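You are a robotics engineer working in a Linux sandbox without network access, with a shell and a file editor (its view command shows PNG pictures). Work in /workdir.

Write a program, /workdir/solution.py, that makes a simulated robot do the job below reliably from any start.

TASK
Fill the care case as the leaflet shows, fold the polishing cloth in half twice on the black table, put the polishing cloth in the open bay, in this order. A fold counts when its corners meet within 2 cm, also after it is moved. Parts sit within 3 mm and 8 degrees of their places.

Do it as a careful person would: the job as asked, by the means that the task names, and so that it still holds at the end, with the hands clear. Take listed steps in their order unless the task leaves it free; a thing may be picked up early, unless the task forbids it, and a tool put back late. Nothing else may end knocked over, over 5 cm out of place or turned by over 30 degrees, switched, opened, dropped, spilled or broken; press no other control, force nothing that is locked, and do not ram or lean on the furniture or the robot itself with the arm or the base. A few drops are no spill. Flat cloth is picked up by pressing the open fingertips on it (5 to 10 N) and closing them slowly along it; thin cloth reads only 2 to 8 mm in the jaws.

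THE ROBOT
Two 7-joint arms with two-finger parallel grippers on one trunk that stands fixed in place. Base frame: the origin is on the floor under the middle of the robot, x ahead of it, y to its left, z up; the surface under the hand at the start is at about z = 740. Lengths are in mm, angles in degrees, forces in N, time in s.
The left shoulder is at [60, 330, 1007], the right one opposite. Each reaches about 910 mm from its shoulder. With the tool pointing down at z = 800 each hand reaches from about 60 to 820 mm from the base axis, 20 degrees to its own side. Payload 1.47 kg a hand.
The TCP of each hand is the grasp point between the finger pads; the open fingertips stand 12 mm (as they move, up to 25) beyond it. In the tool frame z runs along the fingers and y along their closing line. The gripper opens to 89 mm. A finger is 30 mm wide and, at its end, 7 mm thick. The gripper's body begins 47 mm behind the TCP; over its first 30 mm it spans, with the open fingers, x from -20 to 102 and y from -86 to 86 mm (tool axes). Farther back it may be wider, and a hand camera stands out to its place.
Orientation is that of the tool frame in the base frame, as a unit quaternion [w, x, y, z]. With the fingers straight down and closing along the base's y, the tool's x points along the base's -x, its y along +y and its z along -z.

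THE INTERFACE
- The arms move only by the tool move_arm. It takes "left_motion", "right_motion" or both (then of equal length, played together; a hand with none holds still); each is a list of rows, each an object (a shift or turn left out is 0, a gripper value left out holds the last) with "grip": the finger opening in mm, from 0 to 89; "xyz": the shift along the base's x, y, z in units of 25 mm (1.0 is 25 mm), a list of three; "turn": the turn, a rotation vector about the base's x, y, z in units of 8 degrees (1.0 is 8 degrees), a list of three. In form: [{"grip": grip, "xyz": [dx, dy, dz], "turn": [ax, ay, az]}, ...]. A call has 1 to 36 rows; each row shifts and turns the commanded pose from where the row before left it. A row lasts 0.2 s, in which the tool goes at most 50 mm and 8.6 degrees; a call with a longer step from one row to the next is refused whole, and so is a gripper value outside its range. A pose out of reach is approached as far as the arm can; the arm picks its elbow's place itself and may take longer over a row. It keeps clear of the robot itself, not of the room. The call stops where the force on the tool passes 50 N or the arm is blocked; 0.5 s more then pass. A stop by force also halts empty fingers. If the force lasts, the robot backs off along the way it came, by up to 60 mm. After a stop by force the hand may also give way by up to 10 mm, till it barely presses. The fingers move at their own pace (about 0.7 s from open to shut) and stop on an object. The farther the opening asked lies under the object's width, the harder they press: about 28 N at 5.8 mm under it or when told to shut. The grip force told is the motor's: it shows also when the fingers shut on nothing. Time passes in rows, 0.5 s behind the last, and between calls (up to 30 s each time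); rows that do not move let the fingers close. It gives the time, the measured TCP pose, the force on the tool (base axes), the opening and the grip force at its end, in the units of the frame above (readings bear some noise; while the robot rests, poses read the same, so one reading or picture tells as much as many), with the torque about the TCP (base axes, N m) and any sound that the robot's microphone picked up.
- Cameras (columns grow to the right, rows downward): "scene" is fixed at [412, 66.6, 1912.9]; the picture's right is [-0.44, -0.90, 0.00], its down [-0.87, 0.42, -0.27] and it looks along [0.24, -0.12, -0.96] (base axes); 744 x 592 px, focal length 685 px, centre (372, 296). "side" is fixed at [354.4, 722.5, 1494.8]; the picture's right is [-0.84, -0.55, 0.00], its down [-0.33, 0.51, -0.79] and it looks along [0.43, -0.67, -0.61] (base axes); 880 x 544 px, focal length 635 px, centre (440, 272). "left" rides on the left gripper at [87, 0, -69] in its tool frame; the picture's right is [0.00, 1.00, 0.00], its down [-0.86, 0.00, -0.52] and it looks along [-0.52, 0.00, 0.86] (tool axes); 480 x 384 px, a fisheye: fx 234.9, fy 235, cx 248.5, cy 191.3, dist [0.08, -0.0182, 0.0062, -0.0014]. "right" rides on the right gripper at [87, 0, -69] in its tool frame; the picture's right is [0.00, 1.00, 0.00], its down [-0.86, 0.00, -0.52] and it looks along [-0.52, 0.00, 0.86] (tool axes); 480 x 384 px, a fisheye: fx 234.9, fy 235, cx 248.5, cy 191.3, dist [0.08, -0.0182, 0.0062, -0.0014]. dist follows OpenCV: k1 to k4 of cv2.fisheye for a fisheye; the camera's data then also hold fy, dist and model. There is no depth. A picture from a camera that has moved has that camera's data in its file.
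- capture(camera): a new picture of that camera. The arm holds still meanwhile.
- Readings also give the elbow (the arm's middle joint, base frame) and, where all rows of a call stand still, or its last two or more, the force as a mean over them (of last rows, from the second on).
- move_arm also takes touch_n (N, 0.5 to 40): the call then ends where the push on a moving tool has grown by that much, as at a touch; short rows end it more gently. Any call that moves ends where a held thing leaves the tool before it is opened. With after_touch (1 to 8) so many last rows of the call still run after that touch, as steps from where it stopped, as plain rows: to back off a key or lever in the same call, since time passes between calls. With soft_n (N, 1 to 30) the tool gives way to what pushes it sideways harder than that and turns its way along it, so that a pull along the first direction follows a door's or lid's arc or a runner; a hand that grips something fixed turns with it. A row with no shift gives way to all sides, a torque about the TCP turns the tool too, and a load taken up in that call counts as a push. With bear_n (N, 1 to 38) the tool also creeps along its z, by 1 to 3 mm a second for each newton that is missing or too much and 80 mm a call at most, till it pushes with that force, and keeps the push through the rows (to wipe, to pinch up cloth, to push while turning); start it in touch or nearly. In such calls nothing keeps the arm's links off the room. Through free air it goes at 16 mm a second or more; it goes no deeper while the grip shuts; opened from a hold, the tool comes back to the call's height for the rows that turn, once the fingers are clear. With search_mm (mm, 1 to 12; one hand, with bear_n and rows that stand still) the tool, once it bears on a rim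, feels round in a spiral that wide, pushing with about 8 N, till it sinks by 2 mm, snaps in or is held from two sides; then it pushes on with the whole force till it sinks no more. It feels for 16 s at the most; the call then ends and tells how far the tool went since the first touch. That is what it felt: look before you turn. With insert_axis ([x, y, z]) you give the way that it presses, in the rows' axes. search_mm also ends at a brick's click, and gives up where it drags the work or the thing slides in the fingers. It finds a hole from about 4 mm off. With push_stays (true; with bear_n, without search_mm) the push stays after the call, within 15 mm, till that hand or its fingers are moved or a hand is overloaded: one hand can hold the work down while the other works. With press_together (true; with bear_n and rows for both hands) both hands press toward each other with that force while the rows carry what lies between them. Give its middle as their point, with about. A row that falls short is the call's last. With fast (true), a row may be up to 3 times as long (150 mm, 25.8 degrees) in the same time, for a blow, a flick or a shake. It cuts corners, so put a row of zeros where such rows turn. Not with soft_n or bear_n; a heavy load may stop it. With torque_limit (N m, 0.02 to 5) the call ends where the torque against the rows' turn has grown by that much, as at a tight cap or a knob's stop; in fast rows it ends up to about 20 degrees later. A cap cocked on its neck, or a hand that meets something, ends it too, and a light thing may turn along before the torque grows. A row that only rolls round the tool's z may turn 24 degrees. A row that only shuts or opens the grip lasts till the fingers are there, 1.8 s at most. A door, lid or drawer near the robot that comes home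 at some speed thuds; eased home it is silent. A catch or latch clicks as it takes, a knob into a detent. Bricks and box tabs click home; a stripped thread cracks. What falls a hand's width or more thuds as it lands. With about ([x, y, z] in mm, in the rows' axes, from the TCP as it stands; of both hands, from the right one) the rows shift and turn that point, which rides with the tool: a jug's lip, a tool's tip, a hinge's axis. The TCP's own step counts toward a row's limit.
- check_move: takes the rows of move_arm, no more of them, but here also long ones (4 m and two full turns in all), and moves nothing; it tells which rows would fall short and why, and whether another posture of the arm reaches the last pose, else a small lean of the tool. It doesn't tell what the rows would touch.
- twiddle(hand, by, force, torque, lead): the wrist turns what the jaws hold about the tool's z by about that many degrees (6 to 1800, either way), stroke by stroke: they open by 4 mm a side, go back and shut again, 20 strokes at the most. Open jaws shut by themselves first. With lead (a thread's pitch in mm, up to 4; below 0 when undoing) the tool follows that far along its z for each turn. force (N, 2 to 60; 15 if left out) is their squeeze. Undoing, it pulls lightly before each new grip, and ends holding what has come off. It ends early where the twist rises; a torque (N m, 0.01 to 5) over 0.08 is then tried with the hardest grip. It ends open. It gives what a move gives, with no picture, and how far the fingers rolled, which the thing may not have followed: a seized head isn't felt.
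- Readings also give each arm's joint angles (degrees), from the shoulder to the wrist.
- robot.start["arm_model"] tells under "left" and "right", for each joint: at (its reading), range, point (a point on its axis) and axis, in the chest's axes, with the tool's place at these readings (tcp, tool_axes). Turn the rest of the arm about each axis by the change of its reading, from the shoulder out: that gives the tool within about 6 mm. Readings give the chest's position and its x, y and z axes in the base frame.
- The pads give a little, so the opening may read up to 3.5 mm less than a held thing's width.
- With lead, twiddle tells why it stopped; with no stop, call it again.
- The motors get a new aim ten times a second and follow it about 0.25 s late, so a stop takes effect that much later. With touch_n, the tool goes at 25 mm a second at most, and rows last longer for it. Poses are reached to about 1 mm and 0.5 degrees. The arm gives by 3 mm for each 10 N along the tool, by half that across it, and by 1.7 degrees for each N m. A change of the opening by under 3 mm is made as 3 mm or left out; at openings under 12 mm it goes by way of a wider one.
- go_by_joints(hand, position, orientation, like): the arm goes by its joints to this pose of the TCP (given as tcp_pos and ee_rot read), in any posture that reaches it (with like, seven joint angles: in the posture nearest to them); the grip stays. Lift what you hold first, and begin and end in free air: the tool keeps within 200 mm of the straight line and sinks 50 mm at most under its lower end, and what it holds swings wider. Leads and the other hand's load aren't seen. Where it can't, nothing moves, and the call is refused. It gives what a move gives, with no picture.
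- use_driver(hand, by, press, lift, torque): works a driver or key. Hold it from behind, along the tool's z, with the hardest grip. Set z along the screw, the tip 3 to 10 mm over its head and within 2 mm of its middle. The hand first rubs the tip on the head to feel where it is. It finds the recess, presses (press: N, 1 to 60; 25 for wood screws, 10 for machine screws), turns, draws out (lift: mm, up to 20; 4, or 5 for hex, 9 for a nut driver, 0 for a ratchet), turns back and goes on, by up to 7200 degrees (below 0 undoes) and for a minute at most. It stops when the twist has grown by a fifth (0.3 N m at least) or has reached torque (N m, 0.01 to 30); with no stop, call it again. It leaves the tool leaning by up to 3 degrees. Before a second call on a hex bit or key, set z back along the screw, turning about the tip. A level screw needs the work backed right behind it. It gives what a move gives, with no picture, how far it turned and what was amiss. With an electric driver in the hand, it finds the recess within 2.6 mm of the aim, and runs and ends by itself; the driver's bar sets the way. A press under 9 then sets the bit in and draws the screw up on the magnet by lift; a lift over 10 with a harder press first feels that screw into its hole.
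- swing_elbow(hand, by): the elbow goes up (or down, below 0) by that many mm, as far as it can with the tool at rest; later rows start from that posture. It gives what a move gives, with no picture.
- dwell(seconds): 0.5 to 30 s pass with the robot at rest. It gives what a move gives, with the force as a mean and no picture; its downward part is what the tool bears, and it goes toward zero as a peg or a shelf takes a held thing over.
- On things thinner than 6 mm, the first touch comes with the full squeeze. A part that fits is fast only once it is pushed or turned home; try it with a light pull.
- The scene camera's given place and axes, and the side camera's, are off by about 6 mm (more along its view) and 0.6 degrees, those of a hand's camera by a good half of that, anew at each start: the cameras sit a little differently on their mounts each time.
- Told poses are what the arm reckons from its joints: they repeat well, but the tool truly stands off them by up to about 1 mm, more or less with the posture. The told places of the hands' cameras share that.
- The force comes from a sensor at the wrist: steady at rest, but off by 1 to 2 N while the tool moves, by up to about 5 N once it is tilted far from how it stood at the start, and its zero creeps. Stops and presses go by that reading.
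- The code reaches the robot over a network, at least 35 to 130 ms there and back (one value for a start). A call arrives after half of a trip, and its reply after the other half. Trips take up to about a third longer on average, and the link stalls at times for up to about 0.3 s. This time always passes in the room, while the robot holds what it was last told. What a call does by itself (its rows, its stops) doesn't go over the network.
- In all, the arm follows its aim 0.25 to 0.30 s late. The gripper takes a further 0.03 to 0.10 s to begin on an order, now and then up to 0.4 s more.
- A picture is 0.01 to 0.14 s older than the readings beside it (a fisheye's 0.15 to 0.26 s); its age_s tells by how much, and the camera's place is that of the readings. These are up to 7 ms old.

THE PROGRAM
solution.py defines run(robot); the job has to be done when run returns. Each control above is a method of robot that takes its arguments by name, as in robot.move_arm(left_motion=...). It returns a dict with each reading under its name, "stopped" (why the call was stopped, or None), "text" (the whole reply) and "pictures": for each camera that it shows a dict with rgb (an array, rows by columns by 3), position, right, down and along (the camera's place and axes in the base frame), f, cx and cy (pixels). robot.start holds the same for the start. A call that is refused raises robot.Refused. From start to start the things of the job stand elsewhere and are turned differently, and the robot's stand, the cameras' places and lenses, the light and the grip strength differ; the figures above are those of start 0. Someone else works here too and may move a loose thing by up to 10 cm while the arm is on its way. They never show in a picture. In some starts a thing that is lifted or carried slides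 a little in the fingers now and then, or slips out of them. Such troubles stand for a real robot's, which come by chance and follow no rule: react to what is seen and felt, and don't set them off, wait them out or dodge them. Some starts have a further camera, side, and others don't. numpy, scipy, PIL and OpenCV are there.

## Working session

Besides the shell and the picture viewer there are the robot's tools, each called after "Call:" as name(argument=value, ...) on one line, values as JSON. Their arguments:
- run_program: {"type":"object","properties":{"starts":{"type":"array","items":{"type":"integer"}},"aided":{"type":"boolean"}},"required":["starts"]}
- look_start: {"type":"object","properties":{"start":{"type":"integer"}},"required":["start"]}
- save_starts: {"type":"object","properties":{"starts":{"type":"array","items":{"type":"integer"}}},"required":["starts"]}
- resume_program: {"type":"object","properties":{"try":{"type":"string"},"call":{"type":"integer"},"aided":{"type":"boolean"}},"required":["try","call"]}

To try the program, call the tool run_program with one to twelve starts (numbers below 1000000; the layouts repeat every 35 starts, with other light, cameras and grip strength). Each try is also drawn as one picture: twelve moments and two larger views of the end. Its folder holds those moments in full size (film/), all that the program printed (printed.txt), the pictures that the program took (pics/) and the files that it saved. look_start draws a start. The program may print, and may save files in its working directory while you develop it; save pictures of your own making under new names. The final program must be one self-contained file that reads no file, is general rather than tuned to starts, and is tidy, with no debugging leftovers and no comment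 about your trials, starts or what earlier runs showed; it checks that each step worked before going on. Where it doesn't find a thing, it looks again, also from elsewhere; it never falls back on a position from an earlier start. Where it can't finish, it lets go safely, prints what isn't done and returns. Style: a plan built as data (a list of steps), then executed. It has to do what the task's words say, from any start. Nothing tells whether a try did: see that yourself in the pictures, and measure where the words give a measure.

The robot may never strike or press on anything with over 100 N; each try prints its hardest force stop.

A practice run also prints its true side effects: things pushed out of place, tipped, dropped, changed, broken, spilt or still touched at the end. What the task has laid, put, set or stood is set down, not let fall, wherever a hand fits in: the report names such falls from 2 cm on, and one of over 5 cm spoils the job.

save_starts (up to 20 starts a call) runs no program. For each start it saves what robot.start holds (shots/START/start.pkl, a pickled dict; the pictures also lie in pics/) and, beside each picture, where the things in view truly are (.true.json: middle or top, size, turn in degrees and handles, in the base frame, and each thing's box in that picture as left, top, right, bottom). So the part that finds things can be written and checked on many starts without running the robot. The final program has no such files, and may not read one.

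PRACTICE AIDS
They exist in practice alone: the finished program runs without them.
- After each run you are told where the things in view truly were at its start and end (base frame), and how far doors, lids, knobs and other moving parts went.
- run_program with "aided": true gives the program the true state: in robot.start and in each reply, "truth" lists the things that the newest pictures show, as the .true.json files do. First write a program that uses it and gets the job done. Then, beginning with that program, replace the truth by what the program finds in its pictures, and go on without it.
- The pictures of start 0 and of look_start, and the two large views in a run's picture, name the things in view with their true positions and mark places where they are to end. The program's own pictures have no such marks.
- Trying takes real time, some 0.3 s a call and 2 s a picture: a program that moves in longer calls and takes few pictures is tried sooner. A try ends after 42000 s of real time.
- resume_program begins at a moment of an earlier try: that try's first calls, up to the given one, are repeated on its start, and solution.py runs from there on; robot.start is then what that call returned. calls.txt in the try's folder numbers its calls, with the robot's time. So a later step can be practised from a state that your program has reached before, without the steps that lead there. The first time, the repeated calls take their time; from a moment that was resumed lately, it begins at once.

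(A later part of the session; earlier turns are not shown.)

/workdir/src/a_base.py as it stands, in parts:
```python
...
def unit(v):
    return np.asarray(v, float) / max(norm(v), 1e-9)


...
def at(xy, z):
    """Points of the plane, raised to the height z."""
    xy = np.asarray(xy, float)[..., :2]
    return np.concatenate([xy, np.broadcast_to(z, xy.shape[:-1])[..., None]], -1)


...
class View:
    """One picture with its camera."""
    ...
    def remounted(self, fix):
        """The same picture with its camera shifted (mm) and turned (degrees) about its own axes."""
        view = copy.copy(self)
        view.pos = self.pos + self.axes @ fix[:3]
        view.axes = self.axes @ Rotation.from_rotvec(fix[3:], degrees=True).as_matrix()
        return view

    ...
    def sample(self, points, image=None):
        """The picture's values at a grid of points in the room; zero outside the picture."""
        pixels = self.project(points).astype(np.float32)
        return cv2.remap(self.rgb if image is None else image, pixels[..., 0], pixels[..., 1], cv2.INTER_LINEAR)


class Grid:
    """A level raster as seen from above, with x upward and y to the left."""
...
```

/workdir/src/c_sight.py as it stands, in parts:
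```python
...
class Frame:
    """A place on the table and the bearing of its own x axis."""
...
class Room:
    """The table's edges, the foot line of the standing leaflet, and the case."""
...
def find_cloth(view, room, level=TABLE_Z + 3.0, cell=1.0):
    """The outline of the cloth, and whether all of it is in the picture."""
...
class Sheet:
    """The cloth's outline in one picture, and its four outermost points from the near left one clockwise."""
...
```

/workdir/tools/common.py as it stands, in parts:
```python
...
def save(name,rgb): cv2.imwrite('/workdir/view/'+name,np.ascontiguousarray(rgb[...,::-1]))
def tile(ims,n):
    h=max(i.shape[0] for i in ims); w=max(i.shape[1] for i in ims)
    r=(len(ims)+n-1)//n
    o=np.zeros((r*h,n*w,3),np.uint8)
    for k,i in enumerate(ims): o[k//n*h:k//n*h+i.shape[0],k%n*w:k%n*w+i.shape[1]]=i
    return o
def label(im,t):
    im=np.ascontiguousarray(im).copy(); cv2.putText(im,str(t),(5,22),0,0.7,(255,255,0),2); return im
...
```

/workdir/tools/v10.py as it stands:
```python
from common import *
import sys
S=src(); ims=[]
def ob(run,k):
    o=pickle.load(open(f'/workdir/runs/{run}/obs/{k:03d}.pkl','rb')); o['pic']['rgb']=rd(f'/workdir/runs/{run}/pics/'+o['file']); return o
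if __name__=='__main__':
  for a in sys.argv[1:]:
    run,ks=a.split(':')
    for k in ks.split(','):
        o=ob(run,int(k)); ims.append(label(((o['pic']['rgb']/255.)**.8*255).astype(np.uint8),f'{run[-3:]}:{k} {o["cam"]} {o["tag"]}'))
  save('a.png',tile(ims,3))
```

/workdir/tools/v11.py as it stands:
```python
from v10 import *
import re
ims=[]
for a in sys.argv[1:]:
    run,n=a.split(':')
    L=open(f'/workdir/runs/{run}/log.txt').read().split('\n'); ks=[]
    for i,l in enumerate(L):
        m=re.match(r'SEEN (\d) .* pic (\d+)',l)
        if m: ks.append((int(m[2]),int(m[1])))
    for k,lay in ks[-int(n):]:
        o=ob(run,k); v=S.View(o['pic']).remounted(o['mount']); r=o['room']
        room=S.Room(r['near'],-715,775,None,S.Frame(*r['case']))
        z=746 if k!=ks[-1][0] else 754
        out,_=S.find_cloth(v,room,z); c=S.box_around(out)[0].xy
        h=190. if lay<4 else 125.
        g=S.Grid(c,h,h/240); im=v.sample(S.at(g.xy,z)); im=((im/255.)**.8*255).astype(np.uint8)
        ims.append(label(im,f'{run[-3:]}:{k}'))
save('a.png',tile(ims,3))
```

```bash
cd /workdir/tools; cat > v13.py <<'E'
from v10 import *
ims=[]
for a in sys.argv[1:]:
    run,j,ks=a.split(':'); j=int(j)
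    for k in map(int,ks.split(',')):
        o=ob(run,k); v=S.View(o['pic']).remounted(o['mount']); r=o['room']
        room=S.Room(r['near'],-715,775,None,S.Frame(*r['case']))
        out,_=S.find_cloth(v,room,744); sh=S.Sheet(v,out); c=sh.tips[j]+15*S.unit(sh.centre-sh.tips[j])
        g=S.Grid(c,60.,.5); im=v.sample(S.at(g.xy,744)).astype(float); im=(np.clip(im/200.,0,1)**.9*255).astype(np.uint8)
        ims.append(label(im,f'{run[-3:]}:{k}'))
save('a.png',tile(ims,6))
E
python v13.py 030_start235:0:115,116,117,118,119,128,133,134,139,149,150,157 030_start235:2:121,122,124,125,127,132,133,136,139,141,149,157 030_start228:0:56,58,60,61,62,63; cd ../runs/030_start235; grep -n 'pic 11[3-7] ' -A14 log.txt | cut -c1-250 | sed -n 30,62p
```

```text
779-HANG 196 [3.2, 3.6]
780-  [1533.3 r7363] lay l [495.1,253.1,806.7] y90 l0 F[0.3,-0.6,0.4] g3.2 J[-30,13,40,134,-14,37,110] r [495.2,56.6,808.2] y-90 l1 F[0.6,0.4,-0.1] g3.6 J[48,33,-7,99,5,49,128] head pan, tilt: [-0.9, 50.8] stops so far: 1
781-  [1534.8 r7386] lay l [533.4,252.6,772.0] y90 l0 F[-0.1,-0.6,1.4] g3.2 J[-24,25,34,126,-23,36,116] r [533.2,57.2,774.4] y-90 l1 F[0.4,0.1,2.2] g3.6 J[45,41,-7,91,6,49,126] head pan, tilt: [-0.9, 50.8] stops so far: 1
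782-  [1535.6 r7399] set_down l [533.2,252.5,769.4] y90 l0 F[0.1,-1.3,2.4] g3.2 J[-24,25,33,126,-23,35,116] r [532.8,57.2,771.4] y-90 l1 F[0.5,1.3,2.5] g3.6 J[45,41,-7,91,6,48,126] head pan, tilt: [-0.9, 50.8] stops so far: 1
--
789:  pic 115 right survey
790:SEEN 1 [211, 306, 190, 253] whole [220, 306, 199, 251] D -22 0.66 pic 115 t1551 r7486
791-CHOSE ['l:[595, 303] c0.0+ l0', 'r:[603, 57] c0.0+ l0']
792-  [1557.3 r7505] approach l [594.6,303.1,788.9] y100 l0 F[0.4,0.0,0.5] g44.4 J[-18,28,22,113,-15,42,113] r [603.1,57.6,788.0] y-93 l1 F[0.9,-0.6,-0.1] g43.6 J[43,52,-11,70,10,60,124] head pan, tilt: [-0.9, 50.8] stops so far: 1
793-  [1558.3 r7514] approach l [594.9,303.9,768.0] y100 l0 F[0.4,-0.3,0.5] g44.4 J[-17,31,21,113,-16,39,114] r [603.2,57.9,767.7] y-93 l1 F[0.5,0.2,0.6] g43.6 J[42,54,-11,70,10,58,124] head pan, tilt: [-0.9, 50.8] stops so far: 1
794-  [1559.4 r7523] trim r [603.0,56.1,768.1] y-93 l0 F[0.7,0.2,0.4] g43.6 J[42,53,-11,72,10,56,123] head pan, tilt: [-0.9, 50.8] stops so far: 1
795-  [1563.0 r7569] pinch l [596.2,302.8,766.3] y100 l0 F[-2.1,-0.9,8.6] g2.4 J[-16,31,20,112,-17,39,114] r [605.1,58.1,767.6] y-93 l0 F[1.1,1.4,6.9] g3.6 J[42,53,-11,72,10,56,123] head pan, tilt: [-0.9, 50.8] stops so far: 1
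796-  [1564.5 r7589] pinch l [594.5,302.9,782.6] y100 l0 F[0.0,-0.4,0.4] g2.4 J[-17,29,21,113,-15,41,113] r [603.4,56.2,781.9] y-93 l0 F[0.5,0.3,0.0] g2.8 J[43,52,-11,72,10,57,123] head pan, tilt: [-0.9, 50.8] stops so far: 1
797-  PINCH [44.0, 7.0] [2.4, 2.8]
798-  [1566.9 r7617] hang l [494.0,275.2,1081.4] y90 l0 F[0.2,-0.3,0.3] g2.4 J[-19,-9,24,107,4,81,94] r [494.5,34.3,1081.2] y-90 l0 F[0.7,0.0,0.3] g2.8 J[49,19,-12,74,4,87,127] head pan, tilt: [-0.9, 50.8] stops so far: 1
799-  [1568.2 r7630] hang l [494.0,279.8,1081.9] y90 l0 F[0.2,-2.1,0.4] g2.4 J[-19,-9,23,107,4,81,94] r [495.0,28.6,1081.0] y-90 l0 F[0.4,1.4,0.1] g2.8 J[49,18,-12,75,4,87,127] head pan, tilt: [-0.9, 50.8] stops so far: 1 stopped in row 3 (left hand)
800-HANG 247 [2.4, 2.8]
801-  [1572.0 r7670] lay l [669.8,278.0,805.3] y90 l0 F[0.1,-0.4,0.5] g2.4 J[-11,40,19,91,-15,53,104] r [670.3,30.8,804.9] y-90 l1 F[0.9,0.2,0.3] g2.8 J[35,62,-9,50,8,68,117] head pan, tilt: [-0.9, 50.8] stops so far: 1
802-  [1573.4 r7686] lay l [631.2,278.4,771.1] y90 l0 F[0.4,-0.3,2.6] g2.4 J[-13,37,20,102,-17,44,106] r [632.2,31.7,771.0] y-90 l0 F[0.4,0.5,0.5] g2.8 J[38,55,-9,67,9,58,118] head pan, tilt: [-0.9, 50.8] stops so far: 1
803-  [1574.3 r7695] set_down l [631.3,278.2,768.1] y90 l0 F[-0.1,-0.3,2.9] g2.4 J[-13,37,20,102,-17,44,106] r [632.7,31.6,768.6] y-90 l0 F[0.7,1.1,1.8] g2.8 J[38,55,-9,68,9,58,118] head pan, tilt: [-0.9, 50.8] stops so far: 1
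804-  [1577.5 r7730] set_down l [654.0,278.6,765.2] y90 l0 F[0.1,-0.2,1.5] g44.0 J[-12,41,20,96,-17,45,106] r [654.9,30.9,766.0] y-90 l0 F[-0.5,0.0,3.2] g44.4 J[36,61,-9,57,9,63,117] head pan, tilt: [-0.9, 50.8] stops so far: 1
--
810:  pic 116 right survey
811:SEEN 1 [196, 302, 199, 270] whole [188, 302, 199, 274] D -39 0.67 pic 116 t1590 r7762
812-CHOSE ['l:[653, 272] c0.0+ l0', 'r:[662, 5] c0.0+ l0']
813-  [1595.6 r7774] approach l [652.4,271.6,790.2] y98 l0 F[0.4,-0.3,0.4] g44.0 J[-11,38,20,96,-16,48,113] r [663.4,5.0,791.0] y-89 l0 F[0.5,-0.3,0.2] g44.0 J[34,57,-9,60,9,63,114] head pan, tilt: [-0.9, 50.8] stops so far: 1
814-  [1596.6 r7779] approach l [651.6,271.8,769.3] y98 l0 F[0.2,0.0,0.7] g44.0 J[-11,40,19,97,-17,46,114] r [663.7,5.6,769.6] y-89 l0 F[0.9,-0.2,0.3] g44.0 J[34,59,-9,60,9,61,114] head pan, tilt: [-0.9, 50.8] stops so far: 1
815-  [1597.7 r7784] trim r [662.6,5.5,768.3] y-89 l0 F[0.6,0.2,0.2] g44.0 J[34,59,-9,61,9,61,114] head pan, tilt: [-0.9, 50.8] stops so far: 1
816-  [1606.7 r7883] pinch l [654.6,271.5,766.6] y98 l1 F[1.1,0.2,6.4] g6.8 J[-10,40,19,96,-17,45,114] r [665.6,6.0,767.4] y-89 l0 F[2.5,0.0,6.4] g8.4 J[34,59,-9,60,9,61,114] head pan, tilt: [-0.9, 50.8] stops so far: 1
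817-  [1608.1 r7899] pinch l [652.0,271.6,782.0] y98 l0 F[0.3,-0.2,0.4] g2.8 J[-11,39,19,97,-16,47,113] r [662.5,5.6,781.1] y-89 l0 F[0.7,-0.1,0.1] g8.4 J[34,58,-9,60,9,63,114] head pan, tilt: [-0.9, 50.8] stops so far: 1
818-  PINCH [44.0, 7.0] [2.8, 8.4]
819-  [1610.8 r7923] hang l [495.0,274.8,1080.8] y90 l0 F[0.4,-0.1,0.3] g2.8 J[-16,-9,22,107,3,81,95] r [494.6,34.5,1083.8] y-90 l0 F[0.9,0.1,0.0] g8.4 J[48,19,-10,73,3,88,128] head pan, tilt: [-0.9, 50.8] stops so far: 1
820-  [1613.0 r7943] hang l [494.6,301.3,1080.1] y90 l0 F[0.3,-1.3,0.5] g2.8 J[-18,-9,19,108,3,81,91] r [495.3,7.1,1084.6] y-90 l0 F[0.6,1.3,0.1] g8.4 J[46,15,-10,79,2,86,126] head pan, tilt: [-0.9, 50.8] stops so far: 1 stopped in row 8 (right hand)
```

View /workdir/view/a.png

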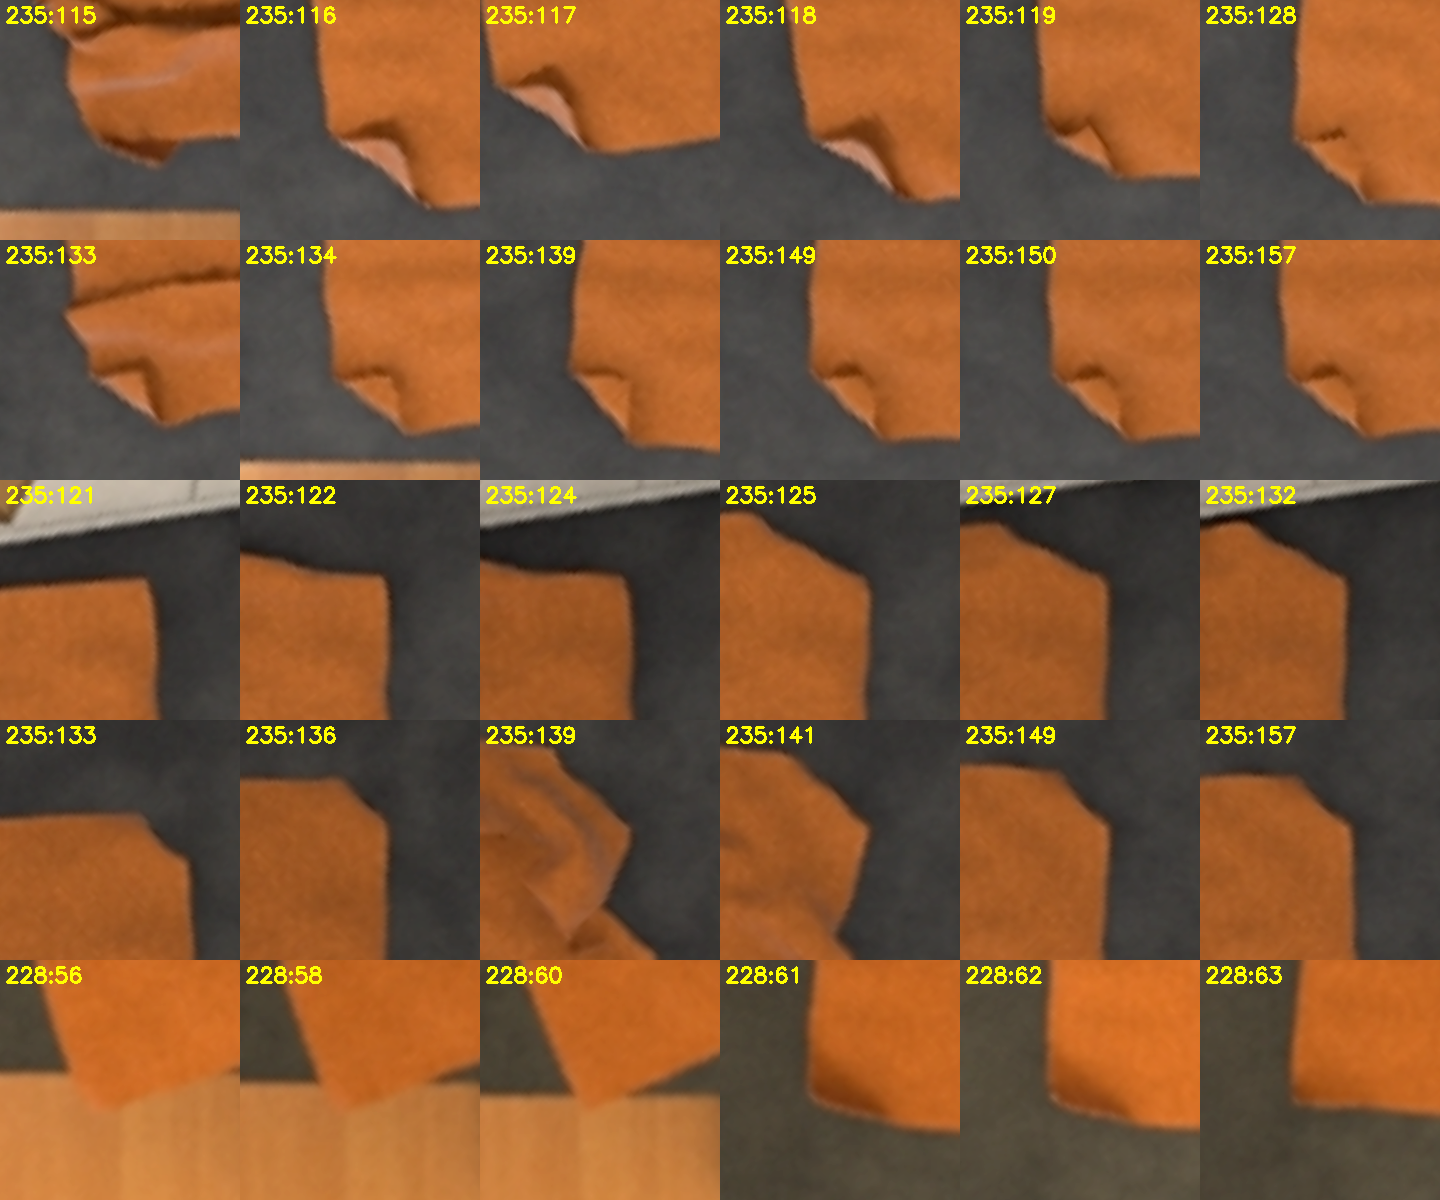

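```bash
cd /workdir/tools; python v11.py 030_start283:9 030_start233:3; cd ../runs; sed -n '/OPEN SIDE/,$p' 030_start283/log.txt | cut -c1-260 | grep -v 'approach\|rise\|park\|look_from\|trim' | sed 's/head pan.*//'; echo; sed -n '/DID put the cloth/,$p' 030_start233/log.txt | cut -c1-200 | sed 's/head pan.*//'; echo; sed -n 295,310p 030_start236/log.txt | cut -c1-330
```

```text
OPEN SIDE -1.0
DID fold the cloth t913 r3485
  pic 69 right survey
SEEN 2 [154, 297, 154, 297] whole [154, 297, 154, 297] D -2 0.51 pic 69 t922 r3507
  [932.0 r3567] slide r [471.9,163.4,754.1] y-95 l0 F[0.5,0.3,4.4] g89.2 J[-89,-76,109,77,71,76,114] 
SLID (2,)
  pic 70 right survey
SEEN 2 [294, 154, 293, 154] whole [294, 154, 293, 154] D -1 0.5 pic 70 t940 r3586
  [947.8 r3619] slide r [420.0,76.9,754.2] y90 l1 F[1.7,1.5,4.4] g88.8 J[-84,-49,125,108,53,52,-75] 
SLID (2,)
  pic 71 right survey
SEEN 2 [289, 155, 279, 155] whole [289, 155, 279, 155] D 9 0.49 pic 71 t953 r3632
OVERHANGS [[-20, 85], [276, 79], [275, -78], [-19, -72]] near 292.5
OVERHANGS [[-20, 85], [276, 79], [275, -78], [-19, -72]] near 292.4
LEAN (23, 12) ['left', 'right']
LEAN (32, 0) ['right']
  [961.5 r3678] clamp l [317.0,140.8,888.3] y90 l12 F[-0.8,0.1,0.0] g88.8 J[-30,-75,66,156,64,74,82] r [316.3,20.8,887.0] y-90 l12 F[0.4,0.0,-0.2] g88.8 J[-32,-55,82,134,54,60,108] 
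  [964.2 r3684] clamp l [296.0,139.5,778.2] y90 l26 F[-0.9,0.0,-0.3] g88.8 J[-20,-31,86,167,16,17,140] r [296.0,18.4,776.6] y-90 l26 F[0.7,0.1,0.5] g88.8 J[-34,-46,110,146,90,19,91] 
  [966.5 r3697] work l [304.6,137.7,774.2] y90 l26 F[-0.8,0.2,-0.3] g56.8 J[-26,-29,89,166,12,15,142] r [305.2,17.2,772.5] y-90 l26 F[0.9,-0.2,0.3] g57.2 J[-39,-42,114,145,91,15,87] 
  [970.3 r3729] work l [280.0,135.3,771.2] y90 l26 F[1.0,0.3,5.8] g2.8 J[-15,-21,75,168,-21,17,169] r [280.2,16.5,770.2] y-90 l27 F[2.0,0.2,3.8] g3.6 J[-35,-41,115,147,91,12,91] 
CLAMP (0, 23) {'left': ([141, 90], 2.8), 'right': ([21, -90], 3.6)}
  [972.0 r3752] quarter l [273.2,141.8,771.0] y90 l14 F[-0.8,-0.5,-0.2] g2.8 J[11,-14,36,174,-14,8,151] r [273.5,21.4,769.7] y-90 l15 F[0.3,0.7,0.8] g3.2 J[-35,-44,107,142,59,33,115] 
  [975.2 r3790] quarter l [401.9,141.9,897.1] y90 l3 F[-1.1,-0.3,-0.3] g2.8 J[19,-12,11,142,1,46,119] r [401.9,21.7,895.6] y-90 l4 F[0.4,0.0,0.0] g3.2 J[-59,-37,96,119,40,60,108] 
  pic 72 right far_end
FAR [[546.1, 142.9], [531.6, -11.5]] [403, 21, 874]
  [978.6 r3841] quarter l [520.5,125.5,776.5] y85 l20 F[-0.5,-1.5,1.3] g2.8 J[15,35,7,100,3,64,104] r [509.2,6.4,804.0] y-95 l20 F[0.9,1.8,0.0] g3.2 J[-111,-57,124,80,50,88,102] 
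  [979.7 r3855] unclamp l [520.0,126.7,776.7] y85 l20 F[-0.5,0.0,-0.1] g25.6 J[15,35,7,100,3,64,104] r [508.7,6.5,805.3] y-95 l20 F[0.4,-0.2,-0.1] g26.4 J[-111,-57,124,80,50,88,102] 
  [981.1 r3867] unclamp l [544.0,127.3,824.2] y85 l20 F[-0.8,0.2,-0.4] g25.6 J[15,34,7,92,3,73,104] r [533.2,6.0,852.7] y-95 l20 F[0.2,-0.1,0.0] g26.0 J[-117,-56,125,71,48,94,104] 
DID fold the cloth again t982 r3870
  pic 73 right survey
SEEN 4 [147, 159, 158, 156] whole [147, 159, 158, 156] D 7 0.28 pic 73 t993 r3893
  [1006.8 r3997] slide r [414.2,107.5,755.5] y-220 l0 F[0.7,-0.2,5.3] g89.2 J[-108,-37,158,105,20,41,-102] 
SLID (4,)
  pic 74 right survey
SEEN 4 [153, 151, 145, 152] whole [153, 151, 145, 152] D 5 0.25 pic 74 t1013 r4015
  [1023.1 r4075] slide r [347.4,76.4,755.4] y-45 l0 F[1.6,0.9,3.7] g89.6 J[-83,-34,137,120,38,39,74] 
SLID (4,)
  pic 75 right survey
SEEN 4 [152, 149, 143, 147] whole [152, 149, 150, 150] D -1 0.24 pic 75 t1030 r4096
OVERHANGS [[-18, 82], [137, 80], [130, -77], [-18, -71]] near 291.5
OVERHANGS [[-18, 82], [137, 80], [131, -77], [-18, -71]] near 291.4
  [1032.2 r4101] fly r [466.5,-115.0,915.4] y28 l15 F[0.5,0.2,0.2] g88.8 J[-78,24,107,137,-37,40,27] 
  pic 76 right check_case
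LANDINGS [(90.0, 180, 88, [20, -1]), (-90.0, 180, -92, [20, -1])]
LEAN (32, 0) ['right']
LEAN (32, 0) ['right']
  [1045.8 r4134] clamp r [315.0,122.7,889.2] y90 l12 F[0.4,0.0,0.3] g88.8 J[42,12,23,118,-21,48,-11] 
  [1047.5 r4139] clamp r [289.3,122.4,783.5] y90 l32 F[0.6,0.2,0.4] g88.8 J[58,23,14,125,-63,40,33] 
  [1049.9 r4153] work r [297.9,122.3,778.0] y90 l32 F[0.6,0.4,0.2] g56.8 J[57,24,14,124,-65,40,34] 
  [1052.2 r4177] work r [275.2,123.6,771.3] y90 l33 F[2.1,-0.5,4.3] g2.8 J[60,24,15,125,-65,41,37] 
CLAMP (0, 32) {'right': ([122, 90], 2.8)}
  [1055.0 r4209] stow r [371.4,122.8,906.9] y90 l12 F[0.5,0.1,0.3] g2.8 J[37,16,23,111,-22,51,-17] 
  [1056.8 r4228] stow r [371.6,123.2,1024.2] y90 l12 F[0.4,0.2,0.0] g2.8 J[37,10,25,99,-16,68,-24] 
  [1061.3 r4272] stow r [669.4,-208.0,963.2] y88 l20 F[0.3,-0.1,0.1] g2.8 J[13,16,0,104,-7,41,-71] 
  [1065.9 r4325] stow r [468.9,-202.2,783.8] y88 l20 F[1.2,0.0,1.9] g2.8 J[41,9,-27,151,-37,3,-36] 
  [1066.9 r4336] unclamp r [469.0,-202.4,783.8] y88 l20 F[0.5,0.3,0.2] g25.6 J[41,9,-27,151,-37,3,-36] 
  [1068.2 r4346] unclamp r [444.3,-201.2,831.6] y88 l20 F[0.6,0.2,0.1] g25.6 J[44,-6,-28,155,-38,14,-36] 
DID put the cloth in the bay t1070 r4349
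  pic 77 right survey
SEEN 4 [166, 177, 142, 146] whole [165, 175, 148, 153] D -18 0.26 pic 77 t1074 r4358
  [1081.1 r4403] slide r [520.2,-245.2,767.1] y-47 l0 F[1.4,0.4,2.9] g89.2 J[32,21,-21,129,14,32,48] 
DID draw the cloth off the bay's walls t1082 r4413
  pic 78 right survey
SEEN 4 [134, 163, 143, 145] whole [134, 163, 143, 145] D 5 0.25 pic 78 t1086 r4422
SAYS All done.

DID put the cloth in the bay t932 r3627
  [933.4 r3629] rise r [666.4,-179.4,902.9] y46 l20 F[0.5,0.6,0.1] g26.4 J[32,28,-15,96,-14,49,-19] 
  [935.7 r3635] look_from r [624.9,-270.8,965.6] y6 l15 F[0.2,0.5,0.3] g88.8 J[24,9,-19,112,4,45,-3] 
  pic 70 right survey
SEEN 4 [190, 181, 149, 187] whole [190, 181, 149, 187] D -3 0.31 pic 70 t936 r3636
  [940.3 r3645] approach r [709.8,-261.9,793.1] y-88 l0 F[0.4,0.7,0.4] g88.8 J[25,51,-28,76,24,59,82] 
  [941.3 r3649] approach r [710.1,-262.6,772.9] y-88 l0 F[0.7,1.0,0.5] g88.8 J[24,53,-27,76,25,57,81] 
  [943.6 r3678] slide r [691.6,-262.9,764.0] y-90 l0 F[1.7,1.0,3.4] g88.8 J[26,50,-27,83,26,53,81] 
  [945.0 r3691] rise r [690.2,-263.3,839.1] y-90 l0 F[0.4,0.6,0.2] g88.8 J[27,43,-29,82,22,61,83] 
DID draw the cloth off the bay's walls t945 r3691
  [946.3 r3694] rise r [690.5,-263.6,903.5] y-90 l0 F[0.7,0.6,0.2] g88.8 J[27,39,-30,77,20,69,85] 
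  [950.1 r3700] look_from r [625.2,-269.6,963.4] y6 l15 F[0.7,0.6,0.2] g88.8 J[24,9,-19,112,4,44,-3] 
  pic 71 right survey
SEEN 4 [154, 189, 192, 173] whole [154, 189, 192, 173] D 12 0.31 pic 71 t950 r3702
  [954.5 r3710] approach r [683.6,-274.0,791.0] y-89 l0 F[0.7,0.5,0.1] g88.8 J[26,45,-27,86,24,55,81] 
  [955.5 r3716] approach r [683.4,-274.1,770.7] y-89 l0 F[0.7,0.4,0.4] g88.8 J[25,47,-26,86,24,52,80] 
  [957.9 r3745] slide r [690.7,-263.8,763.7] y-89 l0 F[0.1,-0.5,3.6] g88.8 J[25,49,-26,84,24,53,82] 
  [959.2 r3758] rise r [690.5,-263.4,839.1] y-89 l0 F[0.4,0.6,0.4] g88.8 J[26,43,-28,82,21,61,84] 
DID draw the cloth off the bay's walls t959 r3758
  [960.6 r3761] rise r [690.2,-262.6,903.4] y-89 l0 F[0.6,1.3,-0.2] g88.8 J[26,39,-29,77,19,69,85] 
  [964.3 r3768] look_from r [625.4,-269.5,963.2] y6 l15 F[0.3,0.5,0.5] g88.8 J[23,9,-18,112,4,44,-2] 
  pic 72 right survey
SEEN 4 [163, 176, 149, 161] whole [160, 192, 154, 161] D -8 0.29 pic 72 t964 r3770
  [967.9 r3778] park r [329.9,-569.2,977.8] y-30 l0 F[0.5,1.0,0.0] g88.8 J[-1,-27,-36,136,-17,68,4] 
SAYS Not done: draw the cloth off the bay's walls

  [509.5 r1865] smooth l [465.6,175.8,765.9] y60 l0 F[0.3,-2.8,4.8] g0.0 J[-96,-33,118,133,48,40,46] r [426.4,-95.5,766.0] y-60 l0 F[1.5,2.2,2.3] g0.0 J[-17,23,48,135,-32,33,116] 
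PULL [[-112, 154], [-152, -119]]
  [511.0 r1875] rise l [465.1,176.7,823.5] y60 l0 F[0.1,-0.1,-0.1] g0.0 J[-84,-28,104,133,38,47,53] r [424.6,-97.6,823.8] y-60 l0 F[0.0,0.5,-0.5] g0.0 J[-26,12,58,135,-16,39,105] 
  [512.6 r1880] rise l [465.3,176.9,923.8] y60 l0 F[-0.6,0.3,0.3] g0.0 J[-64,-26,79,127,29,61,58] 
  [515.6 r1890] park l [330.7,570.3,978.7] y30 l0 F[-0.2,0.0,-0.2] g0.0 J[-63,-22,19,136,8,66,-19] 
  [517.2 r1895] rise r [424.6,-96.8,903.4] y-60 l0 F[0.0,0.5,-0.6] g0.0 J[-31,-5,63,131,6,52,88] 
  [521.1 r1906] look_from r [535.4,-11.3,1122.8] y34 l15 F[-0.2,0.0,-0.6] g88.8 J[-22,14,65,87,-15,72,10] 
  pic 42 right survey
SEEN 1 [291, 288, 312, 296] whole [291, 288, 312, 296] D 0 0.97 pic 42 t521 r1908
SMOOTHED patience 2
  [525.9 r1923] approach l [726.7,138.7,789.2] y60 l5 F[-0.5,-0.3,0.2] g0.0 J[-5,59,36,67,-35,59,92] r [710.5,-120.7,788.4] y-60 l0 F[-0.1,0.5,-0.2] g0.0 J[2,59,28,63,-26,65,90] 
  [527.0 r1930] approach l [729.9,138.2,776.9] y60 l5 F[0.4,-0.3,8.4] g0.0 J[-5,60,35,67,-36,57,92] r [710.3,-120.2,768.3] y-60 l0 F[-0.1,0.5,-0.5] g0.0 J[2,60,27,63,-26,63,90] 
  [528.2 r1940] trim l [724.2,137.7,766.3] y60 l5 F[-0.5,0.3,1.6] g0.0 J[-5,60,34,68,-35,57,92] stops so far: 1, the hardest at 68 N stopped in row 2 (left hand): the force on the tool passed its limit at 68 N (the readings are from after the stop); the commanded po
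  [529.3 r1949] trim l [727.0,139.2,768.7] y60 l5 F[-0.5,-0.1,0.3] g0.0 J[-5,60,34,68,-36,56,92] stops so far: 1, the hardest at 68 N
  [532.2 r1978] smooth l [760.8,143.4,766.3] y60 l5 F[-1.3,-0.7,2.4] g0.0 J[0,68,33,51,-34,63,88] r [722.7,-127.9,765.8] y-60 l0 F[-0.9,2.4,2.5] g0.0 J[3,63,27,58,-26,64,88] stops so far: 1, the hardest at 68 N
PULL [[185, 120], [145, -153]]
```

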